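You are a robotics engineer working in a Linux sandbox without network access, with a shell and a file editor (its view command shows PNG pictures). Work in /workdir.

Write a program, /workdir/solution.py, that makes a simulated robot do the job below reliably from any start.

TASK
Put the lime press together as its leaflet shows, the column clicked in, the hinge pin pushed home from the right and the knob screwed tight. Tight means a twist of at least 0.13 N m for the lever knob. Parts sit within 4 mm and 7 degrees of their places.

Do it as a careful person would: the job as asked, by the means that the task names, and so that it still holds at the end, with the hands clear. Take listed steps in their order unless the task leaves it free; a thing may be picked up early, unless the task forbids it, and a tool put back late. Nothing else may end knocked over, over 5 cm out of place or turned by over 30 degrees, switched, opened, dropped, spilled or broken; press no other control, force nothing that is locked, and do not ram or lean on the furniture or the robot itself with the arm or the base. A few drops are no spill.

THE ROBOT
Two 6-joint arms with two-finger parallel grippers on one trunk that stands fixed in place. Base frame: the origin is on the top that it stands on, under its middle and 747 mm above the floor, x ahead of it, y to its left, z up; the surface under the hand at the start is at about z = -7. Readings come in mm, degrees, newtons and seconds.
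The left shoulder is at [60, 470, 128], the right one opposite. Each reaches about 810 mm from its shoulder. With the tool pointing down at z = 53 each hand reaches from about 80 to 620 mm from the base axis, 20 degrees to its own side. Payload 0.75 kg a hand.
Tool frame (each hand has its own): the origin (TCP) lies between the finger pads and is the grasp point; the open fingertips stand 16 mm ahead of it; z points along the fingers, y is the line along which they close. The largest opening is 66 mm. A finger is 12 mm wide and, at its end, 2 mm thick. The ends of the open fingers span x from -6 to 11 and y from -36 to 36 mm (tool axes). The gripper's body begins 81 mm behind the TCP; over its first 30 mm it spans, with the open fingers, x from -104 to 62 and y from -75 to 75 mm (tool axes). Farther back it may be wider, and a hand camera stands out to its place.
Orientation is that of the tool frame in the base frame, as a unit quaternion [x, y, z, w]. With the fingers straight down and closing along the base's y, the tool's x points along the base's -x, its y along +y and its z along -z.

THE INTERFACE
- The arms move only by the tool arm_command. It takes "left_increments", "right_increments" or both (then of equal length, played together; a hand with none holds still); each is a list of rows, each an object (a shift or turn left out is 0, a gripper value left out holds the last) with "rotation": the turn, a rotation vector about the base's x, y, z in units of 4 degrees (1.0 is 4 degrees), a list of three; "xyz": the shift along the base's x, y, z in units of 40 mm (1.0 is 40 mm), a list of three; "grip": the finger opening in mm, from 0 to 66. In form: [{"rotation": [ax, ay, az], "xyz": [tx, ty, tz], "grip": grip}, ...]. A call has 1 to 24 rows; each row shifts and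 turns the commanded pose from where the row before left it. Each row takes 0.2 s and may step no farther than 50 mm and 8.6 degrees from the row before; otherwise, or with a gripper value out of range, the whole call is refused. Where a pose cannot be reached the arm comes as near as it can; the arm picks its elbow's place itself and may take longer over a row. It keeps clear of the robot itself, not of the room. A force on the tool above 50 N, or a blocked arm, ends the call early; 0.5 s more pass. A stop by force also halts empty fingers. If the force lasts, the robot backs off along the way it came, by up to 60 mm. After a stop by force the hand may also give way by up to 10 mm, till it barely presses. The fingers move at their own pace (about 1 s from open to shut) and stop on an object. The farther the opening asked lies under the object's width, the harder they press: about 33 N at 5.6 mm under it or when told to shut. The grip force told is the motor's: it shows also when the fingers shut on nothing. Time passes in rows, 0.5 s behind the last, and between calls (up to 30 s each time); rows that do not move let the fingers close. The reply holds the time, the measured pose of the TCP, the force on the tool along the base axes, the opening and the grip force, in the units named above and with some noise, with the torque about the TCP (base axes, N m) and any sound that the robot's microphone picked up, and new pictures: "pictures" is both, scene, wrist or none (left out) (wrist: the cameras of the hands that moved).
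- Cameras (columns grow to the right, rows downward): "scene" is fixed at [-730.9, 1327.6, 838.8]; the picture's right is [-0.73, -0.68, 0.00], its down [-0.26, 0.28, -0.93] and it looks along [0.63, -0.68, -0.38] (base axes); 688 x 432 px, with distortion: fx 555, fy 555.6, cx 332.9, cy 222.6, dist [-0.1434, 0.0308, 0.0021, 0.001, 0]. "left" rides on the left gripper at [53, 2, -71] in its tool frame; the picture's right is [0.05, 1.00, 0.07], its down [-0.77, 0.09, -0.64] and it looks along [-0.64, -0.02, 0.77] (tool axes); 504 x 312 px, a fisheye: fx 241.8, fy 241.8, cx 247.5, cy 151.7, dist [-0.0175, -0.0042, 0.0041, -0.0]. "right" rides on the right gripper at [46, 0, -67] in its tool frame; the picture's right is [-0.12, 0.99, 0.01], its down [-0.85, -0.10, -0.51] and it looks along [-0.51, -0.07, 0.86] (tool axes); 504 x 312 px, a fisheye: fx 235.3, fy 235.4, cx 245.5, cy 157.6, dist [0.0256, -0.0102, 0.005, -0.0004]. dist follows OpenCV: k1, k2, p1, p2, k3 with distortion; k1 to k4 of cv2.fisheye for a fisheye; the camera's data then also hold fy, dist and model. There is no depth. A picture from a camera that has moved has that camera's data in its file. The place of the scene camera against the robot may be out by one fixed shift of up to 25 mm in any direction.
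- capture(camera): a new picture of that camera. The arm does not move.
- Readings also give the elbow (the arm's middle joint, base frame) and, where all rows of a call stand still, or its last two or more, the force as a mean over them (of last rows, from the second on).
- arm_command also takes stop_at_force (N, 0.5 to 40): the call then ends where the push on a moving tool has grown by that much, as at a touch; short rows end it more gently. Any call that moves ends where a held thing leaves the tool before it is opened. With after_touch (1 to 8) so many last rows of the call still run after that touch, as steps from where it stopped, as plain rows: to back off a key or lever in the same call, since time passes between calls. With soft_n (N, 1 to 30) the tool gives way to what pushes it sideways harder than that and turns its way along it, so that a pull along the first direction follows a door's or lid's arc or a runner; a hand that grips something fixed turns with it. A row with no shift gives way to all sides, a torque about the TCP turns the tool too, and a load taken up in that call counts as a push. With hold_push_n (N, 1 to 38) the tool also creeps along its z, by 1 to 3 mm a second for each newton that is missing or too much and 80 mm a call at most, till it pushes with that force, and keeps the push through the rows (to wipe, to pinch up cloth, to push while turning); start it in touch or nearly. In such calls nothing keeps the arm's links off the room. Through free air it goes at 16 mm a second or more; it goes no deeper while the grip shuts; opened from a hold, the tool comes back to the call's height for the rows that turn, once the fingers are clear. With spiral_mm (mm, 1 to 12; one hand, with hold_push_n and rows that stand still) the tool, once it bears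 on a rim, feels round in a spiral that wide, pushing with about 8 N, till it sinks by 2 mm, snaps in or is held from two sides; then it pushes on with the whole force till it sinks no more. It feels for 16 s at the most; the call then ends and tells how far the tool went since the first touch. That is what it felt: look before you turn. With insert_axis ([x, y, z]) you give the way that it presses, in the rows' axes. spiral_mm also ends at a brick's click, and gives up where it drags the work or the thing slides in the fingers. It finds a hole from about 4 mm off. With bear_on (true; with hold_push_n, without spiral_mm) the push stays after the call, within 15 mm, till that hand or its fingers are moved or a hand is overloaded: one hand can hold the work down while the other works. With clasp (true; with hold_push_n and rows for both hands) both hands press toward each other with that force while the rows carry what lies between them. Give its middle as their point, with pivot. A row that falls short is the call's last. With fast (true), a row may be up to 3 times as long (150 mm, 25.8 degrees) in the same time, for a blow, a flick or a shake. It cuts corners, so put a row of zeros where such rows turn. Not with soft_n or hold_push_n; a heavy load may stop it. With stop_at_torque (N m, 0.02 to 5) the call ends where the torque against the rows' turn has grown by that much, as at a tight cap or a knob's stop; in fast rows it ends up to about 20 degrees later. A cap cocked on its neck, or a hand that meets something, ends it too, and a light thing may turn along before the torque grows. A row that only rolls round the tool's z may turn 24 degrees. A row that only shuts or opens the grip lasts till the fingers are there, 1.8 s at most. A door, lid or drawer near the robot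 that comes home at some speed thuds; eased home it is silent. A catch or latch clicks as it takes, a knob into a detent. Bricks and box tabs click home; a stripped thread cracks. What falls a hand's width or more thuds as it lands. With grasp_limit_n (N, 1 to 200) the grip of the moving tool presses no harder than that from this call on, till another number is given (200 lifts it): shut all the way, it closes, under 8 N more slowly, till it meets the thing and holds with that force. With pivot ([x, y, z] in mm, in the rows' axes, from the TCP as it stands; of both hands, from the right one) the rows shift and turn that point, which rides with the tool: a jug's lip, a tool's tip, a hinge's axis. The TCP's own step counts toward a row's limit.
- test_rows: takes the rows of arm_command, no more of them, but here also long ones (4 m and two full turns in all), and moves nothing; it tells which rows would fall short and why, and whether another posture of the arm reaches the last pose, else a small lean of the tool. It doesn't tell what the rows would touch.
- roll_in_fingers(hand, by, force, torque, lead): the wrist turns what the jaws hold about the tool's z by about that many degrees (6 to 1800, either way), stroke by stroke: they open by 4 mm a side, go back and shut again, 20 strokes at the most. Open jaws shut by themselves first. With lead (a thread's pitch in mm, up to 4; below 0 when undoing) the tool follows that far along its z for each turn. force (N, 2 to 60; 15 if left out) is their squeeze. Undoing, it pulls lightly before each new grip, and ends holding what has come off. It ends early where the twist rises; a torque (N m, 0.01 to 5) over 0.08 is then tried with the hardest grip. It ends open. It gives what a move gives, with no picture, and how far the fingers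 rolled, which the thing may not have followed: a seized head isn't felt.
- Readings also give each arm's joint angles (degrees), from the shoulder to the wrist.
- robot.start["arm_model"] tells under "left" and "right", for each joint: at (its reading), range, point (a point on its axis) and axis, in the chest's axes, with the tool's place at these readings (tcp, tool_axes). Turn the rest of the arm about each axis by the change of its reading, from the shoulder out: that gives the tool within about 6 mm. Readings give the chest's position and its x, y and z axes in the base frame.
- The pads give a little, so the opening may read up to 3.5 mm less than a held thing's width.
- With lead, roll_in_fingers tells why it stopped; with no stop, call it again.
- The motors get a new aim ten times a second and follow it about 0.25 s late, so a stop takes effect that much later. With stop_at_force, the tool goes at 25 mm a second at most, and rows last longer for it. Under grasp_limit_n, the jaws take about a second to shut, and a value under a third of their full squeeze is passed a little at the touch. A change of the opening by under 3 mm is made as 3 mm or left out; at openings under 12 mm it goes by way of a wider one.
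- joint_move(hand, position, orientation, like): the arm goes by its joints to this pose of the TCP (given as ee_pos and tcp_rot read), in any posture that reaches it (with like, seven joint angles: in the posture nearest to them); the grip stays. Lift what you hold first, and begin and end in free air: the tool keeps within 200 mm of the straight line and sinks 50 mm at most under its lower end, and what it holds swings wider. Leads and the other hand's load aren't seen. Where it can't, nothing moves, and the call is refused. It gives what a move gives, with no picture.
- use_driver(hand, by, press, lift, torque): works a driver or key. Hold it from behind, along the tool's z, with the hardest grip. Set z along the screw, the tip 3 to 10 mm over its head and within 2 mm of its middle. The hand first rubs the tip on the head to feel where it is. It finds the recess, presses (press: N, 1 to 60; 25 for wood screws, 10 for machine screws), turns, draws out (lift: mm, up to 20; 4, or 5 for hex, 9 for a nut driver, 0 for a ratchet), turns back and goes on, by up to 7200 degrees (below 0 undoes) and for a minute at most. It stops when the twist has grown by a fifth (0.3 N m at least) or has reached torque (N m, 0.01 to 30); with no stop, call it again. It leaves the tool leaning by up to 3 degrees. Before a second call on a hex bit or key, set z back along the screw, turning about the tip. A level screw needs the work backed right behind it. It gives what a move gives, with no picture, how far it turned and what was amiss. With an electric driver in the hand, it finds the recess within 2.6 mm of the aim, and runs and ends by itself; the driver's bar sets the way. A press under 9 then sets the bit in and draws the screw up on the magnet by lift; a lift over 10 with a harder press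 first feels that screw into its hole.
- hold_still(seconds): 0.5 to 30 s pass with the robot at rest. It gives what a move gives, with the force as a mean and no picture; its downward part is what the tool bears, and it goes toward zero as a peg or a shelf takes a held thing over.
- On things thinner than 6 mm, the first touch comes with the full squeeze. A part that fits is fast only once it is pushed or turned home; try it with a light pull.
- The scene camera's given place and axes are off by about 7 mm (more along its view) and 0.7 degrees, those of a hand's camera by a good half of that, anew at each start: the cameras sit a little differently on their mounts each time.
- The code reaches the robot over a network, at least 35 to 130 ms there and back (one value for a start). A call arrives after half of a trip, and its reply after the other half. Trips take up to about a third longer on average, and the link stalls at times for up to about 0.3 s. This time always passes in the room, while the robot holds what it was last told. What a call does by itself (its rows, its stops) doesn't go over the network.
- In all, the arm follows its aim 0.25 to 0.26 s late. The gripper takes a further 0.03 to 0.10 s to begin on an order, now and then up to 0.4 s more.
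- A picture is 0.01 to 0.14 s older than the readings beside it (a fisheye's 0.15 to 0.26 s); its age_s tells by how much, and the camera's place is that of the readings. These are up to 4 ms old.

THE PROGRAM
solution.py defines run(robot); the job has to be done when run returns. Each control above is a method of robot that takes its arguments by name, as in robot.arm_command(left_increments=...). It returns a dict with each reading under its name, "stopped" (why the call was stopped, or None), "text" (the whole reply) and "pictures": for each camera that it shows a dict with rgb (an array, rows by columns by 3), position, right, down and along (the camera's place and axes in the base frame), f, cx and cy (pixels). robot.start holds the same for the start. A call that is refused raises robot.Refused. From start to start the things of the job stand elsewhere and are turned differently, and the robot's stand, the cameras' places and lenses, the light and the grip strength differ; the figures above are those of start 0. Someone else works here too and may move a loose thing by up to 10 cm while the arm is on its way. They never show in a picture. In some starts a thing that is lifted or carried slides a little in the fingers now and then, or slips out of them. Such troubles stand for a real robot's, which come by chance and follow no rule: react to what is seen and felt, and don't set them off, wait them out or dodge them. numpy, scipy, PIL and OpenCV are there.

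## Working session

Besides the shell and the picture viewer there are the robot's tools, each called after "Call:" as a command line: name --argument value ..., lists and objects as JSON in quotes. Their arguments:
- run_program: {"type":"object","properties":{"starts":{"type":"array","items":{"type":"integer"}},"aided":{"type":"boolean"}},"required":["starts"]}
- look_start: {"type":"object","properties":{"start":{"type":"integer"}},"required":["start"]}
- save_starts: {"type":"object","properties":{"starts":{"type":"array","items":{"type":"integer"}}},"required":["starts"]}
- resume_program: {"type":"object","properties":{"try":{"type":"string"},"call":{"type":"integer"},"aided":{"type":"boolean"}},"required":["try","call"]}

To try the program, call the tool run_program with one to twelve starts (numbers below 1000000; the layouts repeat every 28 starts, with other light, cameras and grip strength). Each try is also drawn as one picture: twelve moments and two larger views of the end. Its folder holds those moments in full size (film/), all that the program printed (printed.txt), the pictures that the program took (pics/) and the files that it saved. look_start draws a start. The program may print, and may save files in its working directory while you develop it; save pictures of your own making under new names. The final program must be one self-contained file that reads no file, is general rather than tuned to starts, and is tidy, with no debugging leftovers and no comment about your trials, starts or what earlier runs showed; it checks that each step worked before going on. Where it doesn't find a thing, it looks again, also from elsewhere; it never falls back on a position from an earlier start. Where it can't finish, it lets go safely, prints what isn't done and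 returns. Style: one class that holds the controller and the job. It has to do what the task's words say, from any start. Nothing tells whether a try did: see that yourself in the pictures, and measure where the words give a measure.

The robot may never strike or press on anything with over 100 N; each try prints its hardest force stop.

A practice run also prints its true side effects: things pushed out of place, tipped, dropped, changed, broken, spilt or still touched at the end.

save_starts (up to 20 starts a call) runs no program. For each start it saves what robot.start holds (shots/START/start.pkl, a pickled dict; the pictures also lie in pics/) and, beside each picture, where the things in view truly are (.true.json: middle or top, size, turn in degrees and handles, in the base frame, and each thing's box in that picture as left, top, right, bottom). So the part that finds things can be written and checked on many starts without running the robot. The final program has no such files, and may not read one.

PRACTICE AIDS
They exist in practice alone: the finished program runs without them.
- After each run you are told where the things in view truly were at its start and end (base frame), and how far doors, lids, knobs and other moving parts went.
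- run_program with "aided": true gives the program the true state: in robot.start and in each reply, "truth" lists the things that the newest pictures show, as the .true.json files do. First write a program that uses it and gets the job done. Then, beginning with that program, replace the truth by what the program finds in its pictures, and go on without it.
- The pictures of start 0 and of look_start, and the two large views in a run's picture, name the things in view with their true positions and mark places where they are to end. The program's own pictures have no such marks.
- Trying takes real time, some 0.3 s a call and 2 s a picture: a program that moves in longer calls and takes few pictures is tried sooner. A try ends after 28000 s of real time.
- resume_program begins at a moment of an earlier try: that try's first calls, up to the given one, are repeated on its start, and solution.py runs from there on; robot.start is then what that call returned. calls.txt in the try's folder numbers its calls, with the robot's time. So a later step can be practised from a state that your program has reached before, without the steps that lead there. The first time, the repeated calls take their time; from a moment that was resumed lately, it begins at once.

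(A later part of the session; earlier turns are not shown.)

```bash
cd /workdir && cat src/a_geometry.py src/b_solids.py src/c_parts.py
```

```text
"""Puts the lime press together with two arms and their hand cameras.

The arms first calibrate themselves from a survey of the table.  Parts are found and measured by
fitting the edges of their shapes to the pictures, also while they are held.  Lengths are in mm and
angles in degrees; a pose is a 4 x 4 matrix.
"""
import functools
import itertools
from types import SimpleNamespace as Record

import cv2
import numpy as np
from scipy import ndimage
from scipy.sparse.csgraph import dijkstra
from scipy.spatial.transform import Rotation

# ---------------------------------------------------------------- poses


def shift(x=0.0, y=0.0, z=0.0):
    pose = np.eye(4)
    pose[:3, 3] = x, y, z
    return pose


def turn(axis, angle):
    i, j = {"x": (1, 2), "y": (2, 0), "z": (0, 1)}[axis]
    pose = np.eye(4)
    pose[i, i] = pose[j, j] = np.cos(np.radians(angle))
    pose[j, i] = np.sin(np.radians(angle))
    pose[i, j] = -pose[j, i]
    return pose


def pose_of(position, axes):
    pose = shift(*position)
    pose[:3, :3] = axes
    return pose


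def from_six(six):
    """The pose with this shift and this rotation vector."""
    return pose_of(six[:3], cv2.Rodrigues(np.radians(six[3:]))[0])


def to_six(pose):
    return np.r_[pose[:3, 3], Rotation.from_matrix(pose[:3, :3]).as_rotvec(degrees=True)]


def inverse(pose):
    return pose_of(-pose[:3, 3] @ pose[:3, :3], pose[:3, :3].T)


def apply(pose, points):
    return np.asarray(points) @ pose[:3, :3].T + pose[:3, 3]


def step_between(a, b):
    """Shift and rotation vector, along the world's axes, that lead from pose a to pose b."""
    return np.r_[b[:3, 3] - a[:3, 3], to_six(b @ inverse(a))[3:]]


def stepped(pose, six):
    return pose_of(pose[:3, 3] + six[:3], from_six(six)[:3, :3] @ pose[:3, :3])


def norm(vectors):
    return np.sqrt(np.sum(np.square(vectors), axis=-1))


def unit(vectors):
    return vectors / (norm(vectors)[..., None] + 1e-12)


def dot(a, b):
    return np.sum(a * b, axis=-1)


def wrap(angle):
    return (angle + 180) % 360 - 180


def heading(vector):
    return np.degrees(np.arctan2(vector[1], vector[0]))


def angle_between(a, b):
    return np.degrees(np.arccos(np.clip(dot(unit(a), unit(b)), -1, 1)))


# ---------------------------------------------------------------- arms

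HANDS = ("left", "right")
OTHER = {"left": "right", "right": "left"}
SHOULDER = {"left": np.array([60.0, 470, 128]), "right": np.array([60.0, -470, 128])}
JOINT_SIGN = {"left": np.array([-1, 1, 1, -1, 1, -1]), "right": np.ones(6)}
JOINT_LOW = np.array([-175.0, -104, 2, -175, -105, -175])
JOINT_HIGH = np.array([175.0, 70, 178, 175, 126, 175])
UPPER_ARM = np.array([59.6, 0, 300])
FOREARM = 300.0
HAND_LENGTH = 199.7
UP = np.array([0.0, 0, 1])
DOWN = turn("y", 180)


def link_poses(hand, q):
    """The frames behind each of the six joints; the last is the tool's."""
    waist = shift(*SHOULDER[hand]) @ turn("z", q[0])
    upper = waist @ turn("y", q[1])
    elbow = upper @ shift(*UPPER_ARM) @ turn("y", q[2])
    forearm = elbow @ shift(z=FOREARM) @ turn("z", q[3])
    wrist = forearm @ turn("y", q[4])
    return waist, upper, elbow, forearm, wrist, wrist @ turn("z", q[5]) @ shift(z=HAND_LENGTH)


def forward(hand, q):
    return link_poses(hand, q)[-1]


def jacobian(hand, q):
    """Shift and turn of the tool for one degree of each joint."""
    links = link_poses(hand, q)
    axes = np.array([link[:3, k] for link, k in zip(links, (2, 1, 1, 2, 1, 2))])
    levers = np.array([links[-1][:3, 3] - link[:3, 3] for link in links])
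    return np.vstack([np.radians(np.cross(axes, levers).T), axes.T])


def joints_for(hand, tool, margin=0.0):
    """Joint angles with the elbow up and the wrist bent down, or None out of reach."""
    wrist = tool[:3, 3] - tool[:3, 2] * HAND_LENGTH - SHOULDER[hand]
    reach, upper = norm(wrist), norm(UPPER_ARM)
    if not 100 < reach < upper + FOREARM - 1 - margin:
        return None
    crank = np.degrees(np.arctan2(UPPER_ARM[0], UPPER_ARM[2]))
    lift = np.arccos((upper ** 2 + reach ** 2 - FOREARM ** 2) / (2 * upper * reach))
    bend = np.arccos((upper ** 2 + FOREARM ** 2 - reach ** 2) / (2 * upper * FOREARM))
    q = [heading(wrist), np.degrees(np.arctan2(norm(wrist[:2]), wrist[2]) - lift) - crank,
         180 - np.degrees(bend) + crank]
    rest = (turn("z", q[0]) @ turn("y", q[1] + q[2])).T @ tool
    q = np.array(q + [heading(rest[:2, 2]), np.degrees(np.arccos(np.clip(rest[2, 2], -1, 1))),
                      heading((-rest[2, 0], rest[2, 1]))])
    return q if (q > JOINT_LOW + margin).all() and (q < JOINT_HIGH - margin).all() else None


def read_tool(reply, hand):
    return pose_of(reply[hand + "_ee_pos"], Rotation.from_quat(reply[hand + "_tcp_rot"]).as_matrix())


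def read_joints(reply, hand):
    """The joint readings, made finer with the help of the tool's reading."""
    q = np.delete(reply[hand + "_joint angles"], 2) * JOINT_SIGN[hand]
    weight = np.repeat([10.0, 20.0], 3)
    miss = step_between(forward(hand, q), read_tool(reply, hand))
    system = np.vstack([jacobian(hand, q) * weight[:, None], 25 * np.eye(6)])
    return q + np.linalg.lstsq(system, np.r_[miss * weight, np.zeros(6)], rcond=None)[0]


# ---------------------------------------------------------------- fisheye cameras


def distortion(lens, angle):
    square, k = angle * angle, lens.dist
    return 1 + square * (k[0] + square * (k[1] + square * (k[2] + square * k[3])))


def pixels(lens, points):
    """Where points, given in the camera's frame, show in the picture."""
    radius = norm(points[..., :2]) + 1e-9
    angle = np.minimum(np.arctan2(radius, points[..., 2]), 1.5)
    return points[..., :2] * (angle * distortion(lens, angle) / radius)[..., None] * lens.focal + lens.centre


def rays(lens, spots):
    flat = (np.asarray(spots, float) - lens.centre) / lens.focal
    angle = radius = norm(flat) + 1e-9
    for _ in range(6):
        angle = radius / distortion(lens, angle)
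    return np.concatenate([flat * (np.sin(angle) / radius)[..., None], np.cos(angle)[..., None]], axis=-1)


def project(view, points):
    return pixels(view.lens, apply(inverse(view.pose), points))


def sample(image, spots, how=cv2.INTER_LINEAR):
    spots = spots.astype(np.float32)
    return cv2.remap(image, spots[..., 0], spots[..., 1], how, borderMode=cv2.BORDER_REPLICATE)


def lens_of(picture):
    return Record(focal=np.array([picture["f"], picture["fy"]]), centre=np.array([picture["cx"], picture["cy"]]),
                  dist=np.array(picture["dist"]))


def camera_pose(picture):
    axes = np.array([picture["right"], picture["down"], picture["along"]]).T
    return pose_of(picture["position"], Rotation.from_matrix(axes).as_matrix())


# ---------------------------------------------------------------- solids and their edges

# How a face differs from its surroundings in red, green, blue and greenness.
PLAIN, GREEN, BRIGHT = (0, 0, 0, 0), (0, 0, 0, 1), (0.1, 0.45, 0.8, 0.35)
BLACK, DARK = (-0.65, -0.6, -0.45, 0), (-0.58, -0.58, -0.58, 0)
# Points along a solid's edges, with the normals and tones of the faces on their two sides.
MARK = np.dtype([("point", float, 3), ("along", float, 3), ("normals", float, (2, 3)), ("tones", float, (2, 4)),
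                 ("length", float), ("bevel", float), ("trust", float)])


def loft(rings, bevel=0.0, trust=1.0, tone=PLAIN):
    """A solid through anticlockwise rings of points that go up on its outside.

    Bevel and trust may be given for each ring, the tone for each band between two rings.
    """
    a = np.array(rings, float)
    b = np.roll(a, -1, axis=1)
    normal = unit(np.cross(b[1:] - a[:-1], a[1:] - b[:-1]))
    faces = np.concatenate([np.stack(corners, axis=2).reshape(-1, 3, 3)
                            for corners in ((a[:-1], b[:-1], b[1:]), (a[:-1], b[1:], a[1:]))])
    faces = faces[norm(np.cross(faces[:, 1] - faces[:, 0], faces[:, 2] - faces[:, 0])) > 1e-6]
    tone = np.broadcast_to(tone, (len(a) - 1, 4))
    bevel, trust = np.broadcast_to(bevel, len(a)), np.broadcast_to(trust, len(a))
    closed, marks = np.allclose(a[0], a[-1]), []
    for i, j in np.ndindex(normal.shape[:2]):
        edges = [(a[i + 1, j], (normal[i, j - 1], normal[i, j]), tone[[i, i]], max(trust[i:i + 2]))]
        if i or closed:
            edges.append((b[i, j], (normal[i, j], normal[i - 1, j]), tone[[i, i - 1]], trust[i]))
        for end, normals, tones, worth in edges:
            span = end - a[i, j]
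            length = norm(span)
            if worth and length > 1e-6 and normals[0] @ normals[1] < 0.9999:
                count = int(np.ceil(length / 2.2))
                marks += [(a[i, j] + span * (k + 0.5) / count, span / length, normals, tones, length / count,
                           bevel[i], worth) for k in range(count)]
    return Record(faces=faces, marks=np.array(marks, MARK))


def outline(x0, x1, y0, y1, z, radius=(0, 0, 0, 0)):
    """A rectangle with these corner radii."""
    points = []
    for k, (x, y, r) in enumerate(zip((x1, x0, x0, x1), (y1, y1, y0, y0), radius)):
        cx, cy = x - r * (1 if k in (0, 3) else -1), y - r * (1 if k < 2 else -1)
        for angle in np.radians(90 * k + np.linspace(0, 90, 7 if r else 1)):
            points.append((cx + r * np.cos(angle), cy + r * np.sin(angle), z))
    return np.array(points)


def capped(rings, **style):
    return loft([0 * rings[0] + rings[0].mean(axis=0), *rings, 0 * rings[0] + rings[-1].mean(axis=0)], **style)


def block(x0, x1, y0, y1, z0, z1, **style):
    return capped([outline(x0, x1, y0, y1, z) for z in (z0, z1)], **style)


def sleeve(outer, inner, z0, z1):
    """A green rectangular tube, given by its outer and inner half sizes."""
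    rings = [outline(-x, x, -y, y, z) for (x, y), z in
             ((outer, z0), (outer, z1), (inner, z1), (inner, z0), (outer, z0))]
    return loft(rings, bevel=(1.2, 1.2, 0, 0, 1.2), trust=(1, 1, 1.5, 0, 1), tone=(GREEN, GREEN, DARK, GREEN))


def pierced(rim, z1, hole, floor=None, bevel=0.0, tone=PLAIN, hole_trust=1.0):
    """A plate from the outline rim up to z1 with a round hole (x, y, radius), which may have a floor."""
    middle, ahead = np.array(hole[:2]), np.roll(rim, -1, axis=0)
    steps = np.maximum(1, np.round(angle_between(rim[:, :2] - middle, ahead[:, :2] - middle) / 10))
    z0 = rim[0, 2]
    rim = np.concatenate([np.linspace(a[:2], b[:2], int(n), endpoint=False) for a, b, n in zip(rim, ahead, steps)])
    bore = middle + hole[2] * unit(rim - middle)
    rings = [(rim, z0, bevel, 1), (rim, z1, bevel, 1), (bore, z1, 0, hole_trust)]
    if floor is None:
        rings += [(bore, z0, 0, hole_trust), rings[0]]
    else:
        rings = [(0 * bore + middle, z0, 0, 0), *rings, (bore, floor, 0, 0), (0 * bore + middle, floor, 0, 0)]
    return loft([np.c_[flat, np.full(len(flat), z)] for flat, z, _, _ in rings], [ring[2] for ring in rings],
                [ring[3] for ring in rings], tone)


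def lathe(profile, sides=32, **style):
    """A solid of revolution through (radius, z) pairs."""
    angle = np.linspace(0, 2 * np.pi, sides, endpoint=False)
    return loft([np.c_[r * np.cos(angle), r * np.sin(angle), np.full(sides, z)] for r, z in profile], **style)


def moved(pose, solid):
    marks = solid.marks.copy()
    marks["point"] = apply(pose, marks["point"])
    for field in ("along", "normals"):
        marks[field] = marks[field] @ pose[:3, :3].T
    return Record(faces=apply(pose, solid.faces), marks=marks)


def shape_of(solids, scale=1.0):
    marks = np.concatenate([solid.marks for solid in solids])
    marks["point"] *= scale
    faces = np.concatenate([solid.faces for solid in solids]) * scale
    low, high = faces.min(axis=(0, 1)), faces.max(axis=(0, 1))
    return Record(faces=faces, marks=marks, low=low, high=high, middle=(low + high) / 2,
                  radius=norm(high - low) / 2)


def hidden(faces, eye, points):
    """Which points lie behind the faces, seen from the eye."""
    a, b, c = (faces - eye).transpose(1, 0, 2)
    volume = dot(np.cross(a, b), c)
    front = volume < -1e-6
    a, b, c, sight = a[front], b[front], c[front], (points - eye).astype(np.float32)
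    u, v, w = (sight @ (np.cross(p, q) / volume[front, None]).T.astype(np.float32)
               for p, q in ((b, c), (c, a), (a, b)))
    return ((u >= 0) & (v >= 0) & (w >= 0) & (u + v + w > 1.002)).any(axis=1)


def contours(shape, eye):
    """The outlines and creases that show from the eye: points, normals, weights and the tones inside them."""
    marks = shape.marks
    facing = dot(marks["normals"], (eye - marks["point"])[:, None]) > 0
    fold = dot(marks["normals"][:, 0], marks["normals"][:, 1])
    keep = np.flatnonzero((facing[:, 0] != facing[:, 1]) | ((fold < 0.75) & facing[:, 0]))
    lifted = marks["point"][keep] + 0.25 * unit(marks["normals"][keep].sum(axis=1))
    keep = keep[~hidden(shape.faces, eye, lifted)]
    marks, facing, fold = marks[keep], facing[keep], fold[keep, None]
    sight, out = unit(eye - marks["point"]), unit(marks["normals"].sum(axis=1))
    rim = facing[:, :1] != facing[:, 1:]
    across = np.cross(marks["along"], sight)
    normal = unit(np.where(fold < 0.75, across, out - sight * dot(out, sight)[:, None]))
    normal *= np.where(rim & (dot(normal, out)[:, None] < 0), -1, 1)
    rounding = np.where(rim, normal, out) - out / np.sqrt(np.maximum(0.5 + fold / 2, 0.1))
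    weight = marks["length"] * np.abs(dot(across, normal)) * marks["trust"] * np.where(rim[:, 0], 1.0, 0.5)
    front = np.where(facing[:, :1], marks["tones"][:, 0], marks["tones"][:, 1])
    back = marks["tones"].sum(axis=1) - front
    tone = np.where((back == DARK).all(axis=1)[:, None], -back, np.where(rim, front, front - back))
    tone = np.where((front == DARK).all(axis=1)[:, None], np.where(rim, front, front - back), tone)
    return marks["point"] + marks["bevel"][:, None] * rounding, normal, weight, unit(tone), keep



# ---------------------------------------------------------------- the parts of the press

# Each part's frame has z = 0 where the part stands.  The press's x points to its front, its y to the pin's head.
BOWL_X, TOWER_TOP, COLUMN_LENGTH, HOLE_Z, STUD_X, PIN_RADIUS, CHEEK_Y = 75.0, 85.7, 166.0, 156.0, 150.0, 8.8, 11.4
RACK_TOP = 10.0
COLUMN_IN_RACK, FUNNEL_IN_RACK = shift(-70.6, -40.6, RACK_TOP), shift(61.6, -37.4, 14.0)
SEATS = {"column": shift(z=55.7), "cup": shift(BOWL_X, 0, 11.7), "holder": shift(z=TOWER_TOP),
         "funnel": shift(BOWL_X, 0, 69.5), "cone": shift(BOWL_X, 0, 97.5), "spring": shift(z=111.7),
         "head": shift(z=155.7), "lever": shift(z=187.7),
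         "pin": shift(0, CHEEK_Y, 211.7 - PIN_RADIUS) @ turn("z", -90), "knob": shift(STUD_X, 0, 224.7)}
TONES = {"base": GREEN, "holder": GREEN, "head": GREEN, "lever": GREEN, "pin": BLACK, "knob": BLACK}
ROUND = ("cup", "funnel", "cone", "spring", "knob")


@functools.cache
def solids():
    green, upright = {"bevel": 1.2, "tone": GREEN}, turn("x", 90)
    lying = shift(z=PIN_RADIUS) @ turn("y", 90)
    roof = np.array([(-13, 33), (14, 33), (14, 37), (0, 41.5), (-13, 37)])
    return {
        "base": [pierced(outline(-29.6, 129.7, -54.8, 54.8, 2, [14] * 4), 14.3, (BOWL_X, 0, 27.4), 11.7,
                         hole_trust=0.3, **green),
                 sleeve((20.45, 17.5), (10.25, 7.4), 14.3, TOWER_TOP)],
        "column": [moved(upright, pierced(outline(-10, 10, 0, COLUMN_LENGTH, -7, (9.9, 9.9, 0, 0)), 7,
                                          (0, HOLE_Z, 3.25)))],
        "cup": [lathe([(0, 0), (25.5, 0), (25.5, 49.5), (23.7, 49.5), (23.7, 1.5), (0, 1.5)],
                      tone=(PLAIN, PLAIN, BRIGHT, DARK, PLAIN), trust=(0, 0.7, 1, 1.5, 0, 0))],
        "holder": [sleeve((17.6, 14.75), (10.4, 7.55), 0, 26), block(16.6, 44, -8.9, 8.9, 0, 10, **green),
                   moved(shift(BOWL_X), lathe([(33.9, 0), (33.9, 9.8), (24.85, 9.8), (24.85, 0), (33.9, 0)],
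                                              **green))],
        "funnel": [lathe([(2.6, 0), (4.7, 0), (4.7, 5.5), (24, 19.5), (24, 26), (29.4, 26), (29.4, 37.8),
                          (27.5, 37.8), (27.5, 28), (22, 28), (22, 20.4), (2.6, 7), (2.6, 0)],
                         tone=[PLAIN] * 6 + [BRIGHT, DARK, BRIGHT, DARK, BRIGHT, DARK])],
        "cone": [lathe([(0, 0), (26.2, 0), (26.2, 1.3), (18.3, 1.3), (18.2, 10), (16.5, 17), (13.5, 23), (9.5, 28),
                        (5, 32), (0, 35.3)], tone=BRIGHT, trust=(1, 1, 1, 0, 1, 1, 1, 1, 1, 1))],
        "spring": [lathe([(15.4, 0), (15.4, 44), (13.3, 44), (13.3, 0), (15.4, 0)], bevel=1,
                         tone=(BRIGHT, BRIGHT, PLAIN, PLAIN), trust=(1, 1, 0.3, 0, 1))],
        "head": [sleeve((17.6, 14.75), (10.4, 7.55), 0, 32), block(16.6, 84, -9, 9, 24.3, 32, **green),
                 moved(shift(BOWL_X), lathe([(0, 0), (27.7, 0), (27.5, 5), (26.5, 10), (24.5, 15), (21, 19), (15, 22),
                                             (9, 24.5), (0, 25)], trust=0.6))],
        "lever": [*(moved(upright, pierced(outline(-12.2, 24, 11.6, 37, y, [4] * 4), y + 3.8, (0, 24, 3.3),
                                           tone=GREEN)) for y in (-CHEEK_Y, CHEEK_Y - 3.8)),
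                  moved(upright, capped([np.c_[roof, np.full(5, y)] for y in (-7.6, 7.6)], tone=GREEN)),
                  block(14, 158.5, -7.4, 7.4, 25, 37, **green), block(67.5, 84, -7.1, 7.1, 0, 25, **green),
                  moved(shift(STUD_X), lathe([(0, 37), (4, 37), (4, 49), (0, 49)], 16))],
        "pin": [moved(lying, lathe([(0, -13.7), (PIN_RADIUS, -13.7), (PIN_RADIUS, 0), (0, 0)], 24, tone=BLACK)),
                moved(lying, lathe([(0, 0), (2.9, 0), (2.9, 28), (1.6, 32), (0, 32)], 16))],
        "knob": [lathe([(0, 0), (9.4, 0), (12.3, 4), (14.9, 9), (15.6, 14), (15.6, 19), (13.9, 24), (11, 26.8),
                        (6, 29), (0, 29.5)], tone=BLACK)],
        "rack": [block(-104.6, 104.6, -74.7, 74.7, 0, RACK_TOP),
                 pierced(outline(27.8, 95.4, -71.3, -3.4, RACK_TOP), 40, (61.6, -37.4, 25.4)),
                 block(-91.6, -50.1, -58.6, -22.7, RACK_TOP, 39.5), block(-97, -56, 27.3, 62.6, RACK_TOP, 20),
                 block(-19, -1, -30, -22, RACK_TOP, 19)],
        "leaflet": [moved(turn("y", -54), block(0, 330, -212, 212, -2, 0, tone=BRIGHT))],
    }


# ---------------------------------------------------------------- the robot's own shape

# Pieces are given by two rectangles (x0, x1, y0, y1, z); a finger's y counts from its pad.
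FINGER = (((-22.7, 20, 5.6, 27.6, -42), (-2.3, 7.5, 0, 1.8, 16)),
          ((-27, 29, 6, 34, -62), (-23, 27, 5.6, 30, -42)), ((-18, 20, 4, 34, -78), (-20, 22, 4, 34, -62)))


def piece(lower, upper):
    return np.array([outline(*lower), outline(*upper)])


def finger_pieces(opening):
    pieces = [piece(*ends) + (0, opening / 2, 0) for ends in FINGER]
    return [side for corners in pieces for side in (corners, corners[:, ::-1] * (1, -1, 1))]


def fingertips(opening):
    """The edges of the fingers that stand out against the room for the hand's own camera."""
    root = [(19.1, 27.6, -42), (-22.7, 27.6, -42), (-22.7, 5.65, -42), (23, 5.65, -42)]
    tip = [(7.7, 1.8, 16), (-2.3, 1.8, 16), (-2.3, 0.05, 16), (7.3, 0.05, 16)]
    corners = np.array([0.8 * np.array(root) + 0.2 * np.array(tip), tip]) + (0, opening / 2, 0)
    return shape_of([capped(list(side), tone=BLACK, trust=(0, 0, 1, 1))
                     for side in (corners, corners[:, ::-1] * (1, -1, 1))])


def clear_of_fingers(lens, mount, opening, size):
    """The mask of the pixels that show the room."""
    spots = np.dstack(np.meshgrid(np.arange(size[1]), np.arange(size[0])))
    clear = (norm(spots - lens.centre) < 0.505 * size[1]).astype(np.uint8)
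    clear[[0, -1]] = clear[:, [0, -1]] = 0
    for lower, upper in finger_pieces(opening):
        rings = pixels(lens, apply(inverse(mount), np.linspace(lower, upper, 6)))
        for pair in zip(rings, rings[1:]):
            cv2.fillConvexPoly(clear, cv2.convexHull(np.concatenate(pair).round().astype(np.int32)), 0)
    return cv2.erode(clear, cv2.getStructuringElement(cv2.MORPH_ELLIPSE, (7, 7)))


def box(x0, x1, y0, y1, z0, z1):
    return piece((x0, x1, y0, y1, z0), (x0, x1, y0, y1, z1))


def cells_of(pieces):
    """Convex pieces with their bounding planes."""
    corners = np.array(pieces, float)
    lower, upper = corners[:, 0], corners[:, 1]
    sides = unit(np.cross(np.roll(upper, -1, axis=1) - lower, upper - np.roll(lower, -1, axis=1)))
    normals = np.concatenate([sides, np.broadcast_to([UP, -UP], (len(corners), 2, 3))], axis=1)
    corners = corners.reshape(-1, 8, 3)
    return Record(corners=corners, planes=np.dstack([normals, -(normals @ corners.transpose(0, 2, 1)).max(axis=2)]))


@functools.cache
def arm_cells(opening):
    """The fingers, the rail, the camera, the bracket, the wrist and the two links, each in its link's frame."""
    hand = [*finger_pieces(opening), box(-28, 28, -75, 75, -106, -72), box(28, 66, -18, 18, -92, -62),
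            box(-117, -28, -25, 25, -145, -88), box(-32, 32, -45, 45, -222, -106)]
    cells = cells_of([*hand, box(-25, 25, -40, 40, 0, FOREARM), piece((-25, 25, -45, 45, 0), (-25, 85, -45, 45, 325))])
    cells.links = [5] * len(hand) + [3, 1]
    return cells


def cloud_of(faces, spacing):
    """Points all over the faces, about that far apart."""
    points = []
    for corners in faces:
        a, b, c = np.roll(corners, -np.argmin(norm(corners - np.roll(corners, -1, axis=0))), axis=0)
        edge = np.linspace(a, b, int(2 + 1.5 * norm(b - a) / spacing))
        points.append(np.linspace(edge, c, int(2 + 1.5 * norm(c - a) / spacing)).reshape(-1, 3))
    points = np.concatenate([faces.reshape(-1, 3), *points])
    return points[np.unique(np.floor(points / spacing) @ (1e8, 1e4, 1), return_index=True)[1]]


@functools.lru_cache(maxsize=32)
def part_shape(name, scale):
    shape = shape_of(solids()[name], scale)
    bounds = [scale * np.c_[solid.faces.min(axis=(0, 1)), solid.faces.max(axis=(0, 1))] for solid in solids()[name]]
    shape.cells, shape.core = cells_of([box(*bound.ravel()) for bound in bounds]), bounds[0].mean(axis=1)
    shape.cloud = cloud_of(shape.faces, 14 if name == "leaflet" else 5.5)
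    return shape
```

```bash
cd /workdir && cat src/d_fit.py src/e_calibrate.py
```

```text
# ---------------------------------------------------------------- fitting shapes to pictures


def channels(rgb):
    """The smoothed picture with its greenness as a fourth channel."""
    image = cv2.GaussianBlur(rgb.astype(np.float32), (0, 0), 0.7)
    return np.dstack([image, 150 * (image[..., 1] - image[..., 0]) / (image[..., 1] + image[..., 0] + 30)])


def body_of(shape, pose, spread=None, about=None, hand=None):
    """A shape at a pose.  With a spread (three shifts and turns in the frame about) a fit may move it."""
    about = shift(*apply(pose, shape.middle)) if about is None else about
    return Record(shape=shape, pose=pose, spread=spread, about=about, hand=hand, support=0.0, seen=0.0)


def visible_edges(view, body, bodies):
    """The body's edge points that show in a view, with their pixels and normals there."""
    eye = view.pose[:3, 3]
    local, normal, weight, tone, keep = contours(body.shape, apply(inverse(body.pose), eye))
    world = apply(body.pose, local)
    spots = project(view, world)
    shown = sample(view.clear, spots[None], cv2.INTER_NEAREST)[0] > 0 if len(spots) else np.zeros(0, bool)
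    for other in bodies:
        if other is not body:
            middle = apply(other.pose, other.shape.middle) - eye
            near = np.flatnonzero(shown & (norm(np.cross(unit(world - eye), middle)) < other.shape.radius))
            if len(near):
                back = inverse(other.pose)
                lifted = world[near] + 1.5 * unit(eye - world[near])
                shown[near] = ~hidden(other.shape.faces, apply(back, eye), apply(back, lifted))
    across = project(view, apply(body.pose, local + 0.1 * normal)) - spots
    weight = np.minimum(weight * view.lens.focal[0] / norm(world - eye) / 4, 1.5)
    return Record(view=view, body=body, local=local[shown], spots=spots[shown], across=unit(across[shown]),
                  weight=weight[shown], tone=tone[shown], keep=keep[shown])


def find_steps(edges, reach):
    """Adds the steps in colour that cross each edge point's normal: their offsets and how plain they are."""
    offsets = np.arange(-reach - 1, reach + 1.1, 0.5)
    across, aside = edges.across[:, None], (edges.across @ [[0, 1], [-1, 0]])[:, None]
    line = edges.spots[:, None] + offsets[:, None] * across
    rows = [sample(edges.view.image, line + k * aside, cv2.INTER_CUBIC) for k in (-1.5, 0, 1.5)]
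    mean = sum(rows) / 3
    step = mean[:, :-2] - mean[:, 2:]
    slope = norm(step)
    suits = 0.4 + 0.6 * np.clip(2 * dot(unit(step[:, 1:-1]), edges.tone[:, None]), -0.5, 1)
    suits[~edges.tone.any(axis=1)] = 1
    skew = norm(rows[2] - rows[0])[:, 2:-2] / 3
    before, peak, after = slope[:, :-2], slope[:, 1:-1], slope[:, 2:]
    plain = (peak > before) * (peak >= after) * peak ** 2 / (peak ** 2 + edges.view.grain ** 2)
    plain *= (peak ** 2 / (peak ** 2 + 2 * skew ** 2 + 1e-6)) ** 2
    plain *= suits ** 2 * peak / (ndimage.maximum_filter1d(suits * peak, 13, axis=1) + 1e-6)
    place = offsets[2:-2] + 0.25 * np.clip((after - before) / (2 * peak - before - after + 1e-6), -1, 1)
    best = np.argsort(-plain, axis=1)[:, :6]
    edges.place, edges.plain = (np.take_along_axis(x, best, axis=1) for x in (place, plain))


def pull_of(edges, blur):
    """World points, their pixel gradients, how far the picture's steps pull them, and how surely."""
    world = apply(edges.body.pose, edges.local)
    spots = project(edges.view, world[None] + 0.1 * np.eye(4, 3)[:, None])
    slope = dot(spots[:3] - spots[3], edges.across).T / 0.1
    miss = edges.place - dot(spots[3] - edges.spots, edges.across)[:, None]
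    share = edges.plain * np.exp(-0.5 * (miss / blur) ** 2)
    total = share.sum(axis=1)
    return world, slope, dot(share ** 2, miss) / (dot(share, share) + 1e-12), total / (total + 0.15)


def twist_rows(world, slope, frame):
    axes = frame[:3, :3]
    return np.c_[slope @ axes, np.radians(np.cross(world - frame[:3, 3], slope) @ axes)]


def gather_edges(views, bodies, blockers, reach):
    found = [visible_edges(view, body, [*bodies, *blockers]) for view in views for body in bodies]
    found = [edges for edges in found if len(edges.spots) > 3]
    for edges in found:
        find_steps(edges, reach)
    return found


def fit(views, bodies, blockers=(), blurs=(4, 2, 1), wobble=(0.4, 0.08)):
    """Moves the bodies that have a spread onto the edges in the views, and rates how well all are borne out.

    Each view may be off by the wobble (mm, degrees), except against what its own hand holds.
    """
    views = [Record(**{**vars(view), "about": view.pose, "spread": np.repeat(wobble, 3)}) for view in views]
    free = [body for body in bodies if body.spread is not None] + views
    starts = [item.pose for item in free]
    slot = {id(item): slice(6 * k, 6 * k + 6) for k, item in enumerate(free)}
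    prior = np.concatenate([item.spread for item in free]) ** -2.0
    state, found, normal = np.zeros(len(prior)), [], np.diag(prior)
    for blur in blurs:
        found = gather_edges(views, bodies, blockers, 2 + 2.5 * blur)
        for softness in blur * np.array([1, 1, 0.85, 0.7, 0.6]):
            normal, drive = np.diag(prior), -prior * state
            for edges in found:
                world, slope, miss, sure = pull_of(edges, softness)
                rows = np.zeros((len(world), len(state)))
                if edges.body.spread is not None:
                    rows[:, slot[id(edges.body)]] = twist_rows(world, slope, edges.body.about)
                if edges.body.hand != edges.view.hand:
                    rows[:, slot[id(edges.view)]] = -twist_rows(world, slope, edges.view.about)
                weighted = rows.T * (edges.weight * sure / (0.7 + 0.3 * softness) ** 2)
                normal, drive = normal + weighted @ rows, drive + weighted @ miss
            state += np.linalg.solve(normal, drive)
            for item, start in zip(free, starts):
                item.pose = item.about @ from_six(state[slot[id(item)]]) @ inverse(item.about) @ start
    doubt = np.sqrt(np.diag(np.linalg.inv(normal)))
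    for body in bodies:
        own = [edges for edges in found if edges.body is body]
        body.seen = sum(edges.weight.sum() for edges in own)
        body.support = sum(edges.weight @ pull_of(edges, 0.6)[3] for edges in own) / (body.seen + 3)
        if body.spread is not None:
            body.change, body.doubt = state[slot[id(body)]], doubt[slot[id(body)]]
    return views


# ---------------------------------------------------------------- calibration

# For each arm: the offsets of its six joints, then the shift and turn of its camera on the mount.
ERROR_SPREAD = np.array([1.2, 1.2, 1.2, 2.5, 2.5, 2.5, 4.5, 4.5, 4.5, 0.4, 0.4, 0.4])
ERROR_SLOT = {"left": slice(0, 12), "right": slice(12, 24)}


def place_view(view, errors):
    """Sets the poses of a view's tool and camera from its readings."""
    own = errors[ERROR_SLOT[view.hand]]
    view.tool = forward(view.hand, view.joints + own[:6])
    view.pose = view.tool @ stepped(view.mount, own[6:])


def prepare(view, errors):
    """Readies a new view for fitting."""
    place_view(view, errors)
    view.clear = clear_of_fingers(view.lens, inverse(view.tool) @ view.pose, view.opening, view.rgb.shape)
    view.image = channels(view.rgb)
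    steps = norm(view.image[::2, 1::2] - view.image[::2, ::2])
    view.grain = 1.5 + 2 * np.percentile(steps[view.clear[::2, ::2] > 0], 35)
    return view


def finger_sight(views):
    """A view in which the room is evened out, so that only the open fingers show."""
    image = channels(np.percentile([view.rgb for view in views], 65, axis=0))
    return Record(**{**vars(views[0]), "image": image, "grain": 12.0,
                     "clear": np.pad(np.ones(np.subtract(image.shape[:2], 8), np.uint8), 4),
                     "fingers": body_of(fingertips(views[0].opening), np.eye(4), hand=views[0].hand)})


def error_effects(view, errors, size):
    """How the errors shift and turn the camera in the world, and against its own tool."""
    own = errors[ERROR_SLOT[view.hand]]
    joints = jacobian(view.hand, view.joints + own[:6])
    joints[:3] += np.radians(np.cross(joints[3:].T, view.pose[:3, 3] - view.tool[:3, 3]).T)
    mount = np.kron(np.eye(2), view.tool[:3, :3])
    effects = np.zeros((2, 6, size))
    effects[0, :, ERROR_SLOT[view.hand]] = np.c_[joints, mount]
    effects[1, :, ERROR_SLOT[view.hand]] = np.c_[0 * joints, mount]
    return effects


def features_of(view):
    grey = cv2.cvtColor(view.rgb, cv2.COLOR_RGB2GRAY)
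    finder = cv2.SIFT_create(1000, contrastThreshold=0.008, edgeThreshold=12, enable_precise_upscale=True)
    found, marks = finder.detectAndCompute(grey, cv2.erode(view.clear, np.ones((7, 7))))
    if len(found) < 10:
        return None
    return rays(view.lens, [spot.pt for spot in found]), np.sqrt(marks / marks.sum(axis=1, keepdims=True))


def link_views(views):
    """Pairs of views with the rays, in their cameras' frames, to the spots that both show."""
    features, links = [features_of(view) for view in views], []
    for (a, one), (b, two) in itertools.combinations(zip(views, features), 2):
        if one is None or two is None:
            continue
        gap = 2 - 2 * one[1] @ two[1].T
        best, runners = gap.argmin(axis=1), np.partition(gap, 1, axis=1)
        mutual = gap.argmin(axis=0)[best] == np.arange(len(best))
        good = np.flatnonzero((runners[:, 0] < 0.66 * runners[:, 1]) & mutual)
        link = Record(a=a, b=b, one=one[0][good], two=two[0][best[good]])
        likely = np.abs(link_misses(link)[0]) < 50
        link.one, link.two = link.one[likely], link.two[likely]
        if len(link.one) >= 15:
            flat = [ray[:, :2] / ray[:, 2:] for ray in (link.one, link.two)]
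            agree = cv2.findEssentialMat(*flat, np.eye(3), cv2.RANSAC, 0.99, 0.005, 120)[1]
            if agree is not None and agree.sum() >= 14:
                link.one, link.two = link.one[agree[:, 0] > 0], link.two[agree[:, 0] > 0]
                links.append(link)
    return links


def link_misses(link):
    """By how many pixels the paired rays miss each other, and how that changes as each camera moves."""
    u, v = link.one @ link.a.pose[:3, :3].T, link.two @ link.b.pose[:3, :3].T
    base = link.b.pose[:3, 3] - link.a.pose[:3, 3]
    size = link.a.lens.focal[0] / (np.hypot(norm(np.cross(base, u)), norm(np.cross(base, v))) + 1e-6)
    miss = np.cross(u, v) @ base * size
    growth = 2 * base - u * (u @ base)[:, None] - v * (v @ base)[:, None]
    slide = np.cross(u, v) * size[:, None] - growth * (miss * (size / link.a.lens.focal[0]) ** 2)[:, None]
    swing_a = np.radians(np.cross(u, np.cross(v, base))) * size[:, None]
    swing_b = np.radians(np.cross(v, np.cross(base, u))) * size[:, None]
    return miss, np.c_[-slide, swing_a], np.c_[slide, swing_b]


def link_points(link):
    """Where the paired rays meet, as far as they do so at a fair angle."""
    u, v = link.one @ link.a.pose[:3, :3].T, link.two @ link.b.pose[:3, :3].T
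    base, normal = link.b.pose[:3, 3] - link.a.pose[:3, 3], np.cross(u, v)
    far = dot(np.cross(base, v), normal) / (dot(normal, normal) + 1e-12)
    good = (far > 50) & (norm(normal) > 0.15) & (np.abs(link_misses(link)[0]) < 0.8)
    return link.a.pose[:3, 3] + u[good] * far[good, None]


def calibrate(errors, views, links, own_sights, bodies=(), blurs=(1, 1)):
    """Fits the arms' errors to the linked views, the fingers in own_sights and the bodies on the table.

    Returns the errors, and by how much the table has to rise and the bodies to grow.
    """
    size = 26 + 3 * len(bodies)
    prior = np.r_[ERROR_SPREAD, ERROR_SPREAD, 10, 3, np.full(size - 26, 20)] ** -2.0
    state, starts = np.r_[errors, np.zeros(size - 24)], [body.pose for body in bodies]
    slot = {id(body): [26 + 3 * k, 27 + 3 * k, 24, 28 + 3 * k] for k, body in enumerate(bodies)}
    everything = [*views, *own_sights]

    def update():
        for view in everything:
            place_view(view, state)
        for sight in own_sights:
            sight.fingers.pose = sight.tool
        for body, start in zip(bodies, starts):
            x, y, z, spin = state[slot[id(body)]]
            body.pose = stepped(start, np.array([x, y, z, 0, 0, spin]))

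    update()
    for blur in blurs:
        found = gather_edges(views, bodies, (), 2 + 2.5 * blur)
        for sight in own_sights:
            found += gather_edges([sight], [sight.fingers], (), 2 + 2.5 * blur)
        unscaled = [edges.local for edges in found]
        for softness in blur * np.array([1, 0.9, 0.75, 0.6]):
            effects = {id(view): error_effects(view, state, size) for view in everything}
            terms = []
            for link in links:
                miss, by_a, by_b = link_misses(link)
                weight = (1 + (miss / softness) ** 2) ** -2 / softness ** 2 / (1 + len(miss) / 60)
                terms.append((by_a @ effects[id(link.a)][0] + by_b @ effects[id(link.b)][0], -miss, weight))
            for edges, local in zip(found, unscaled):
                own = edges.body.hand is not None
                edges.local = local if own else local * (1 + state[25] / 100)
                world, slope, miss, sure = pull_of(edges, softness)
                rows = -twist_rows(world, slope, shift(*edges.view.pose[:3, 3])) @ effects[id(edges.view)][int(own)]
                if not own:
                    origin = edges.body.pose[:3, 3]
                    rows[:, slot[id(edges.body)]] = twist_rows(world, slope, shift(*origin))[:, [0, 1, 2, 5]]
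                    rows[:, 25] = dot(world - origin, slope) / 100
                terms.append((rows, miss, edges.weight * sure / (0.7 + 0.7 * softness) ** 2))
            normal = np.diag(prior) + sum((rows.T * weight) @ rows for rows, _, weight in terms)
            state += np.linalg.solve(normal, sum(rows.T @ (weight * miss) for rows, miss, weight in terms)
                                     - prior * state)
            update()
    return state[:24], state[24], 1 + state[25] / 100
```

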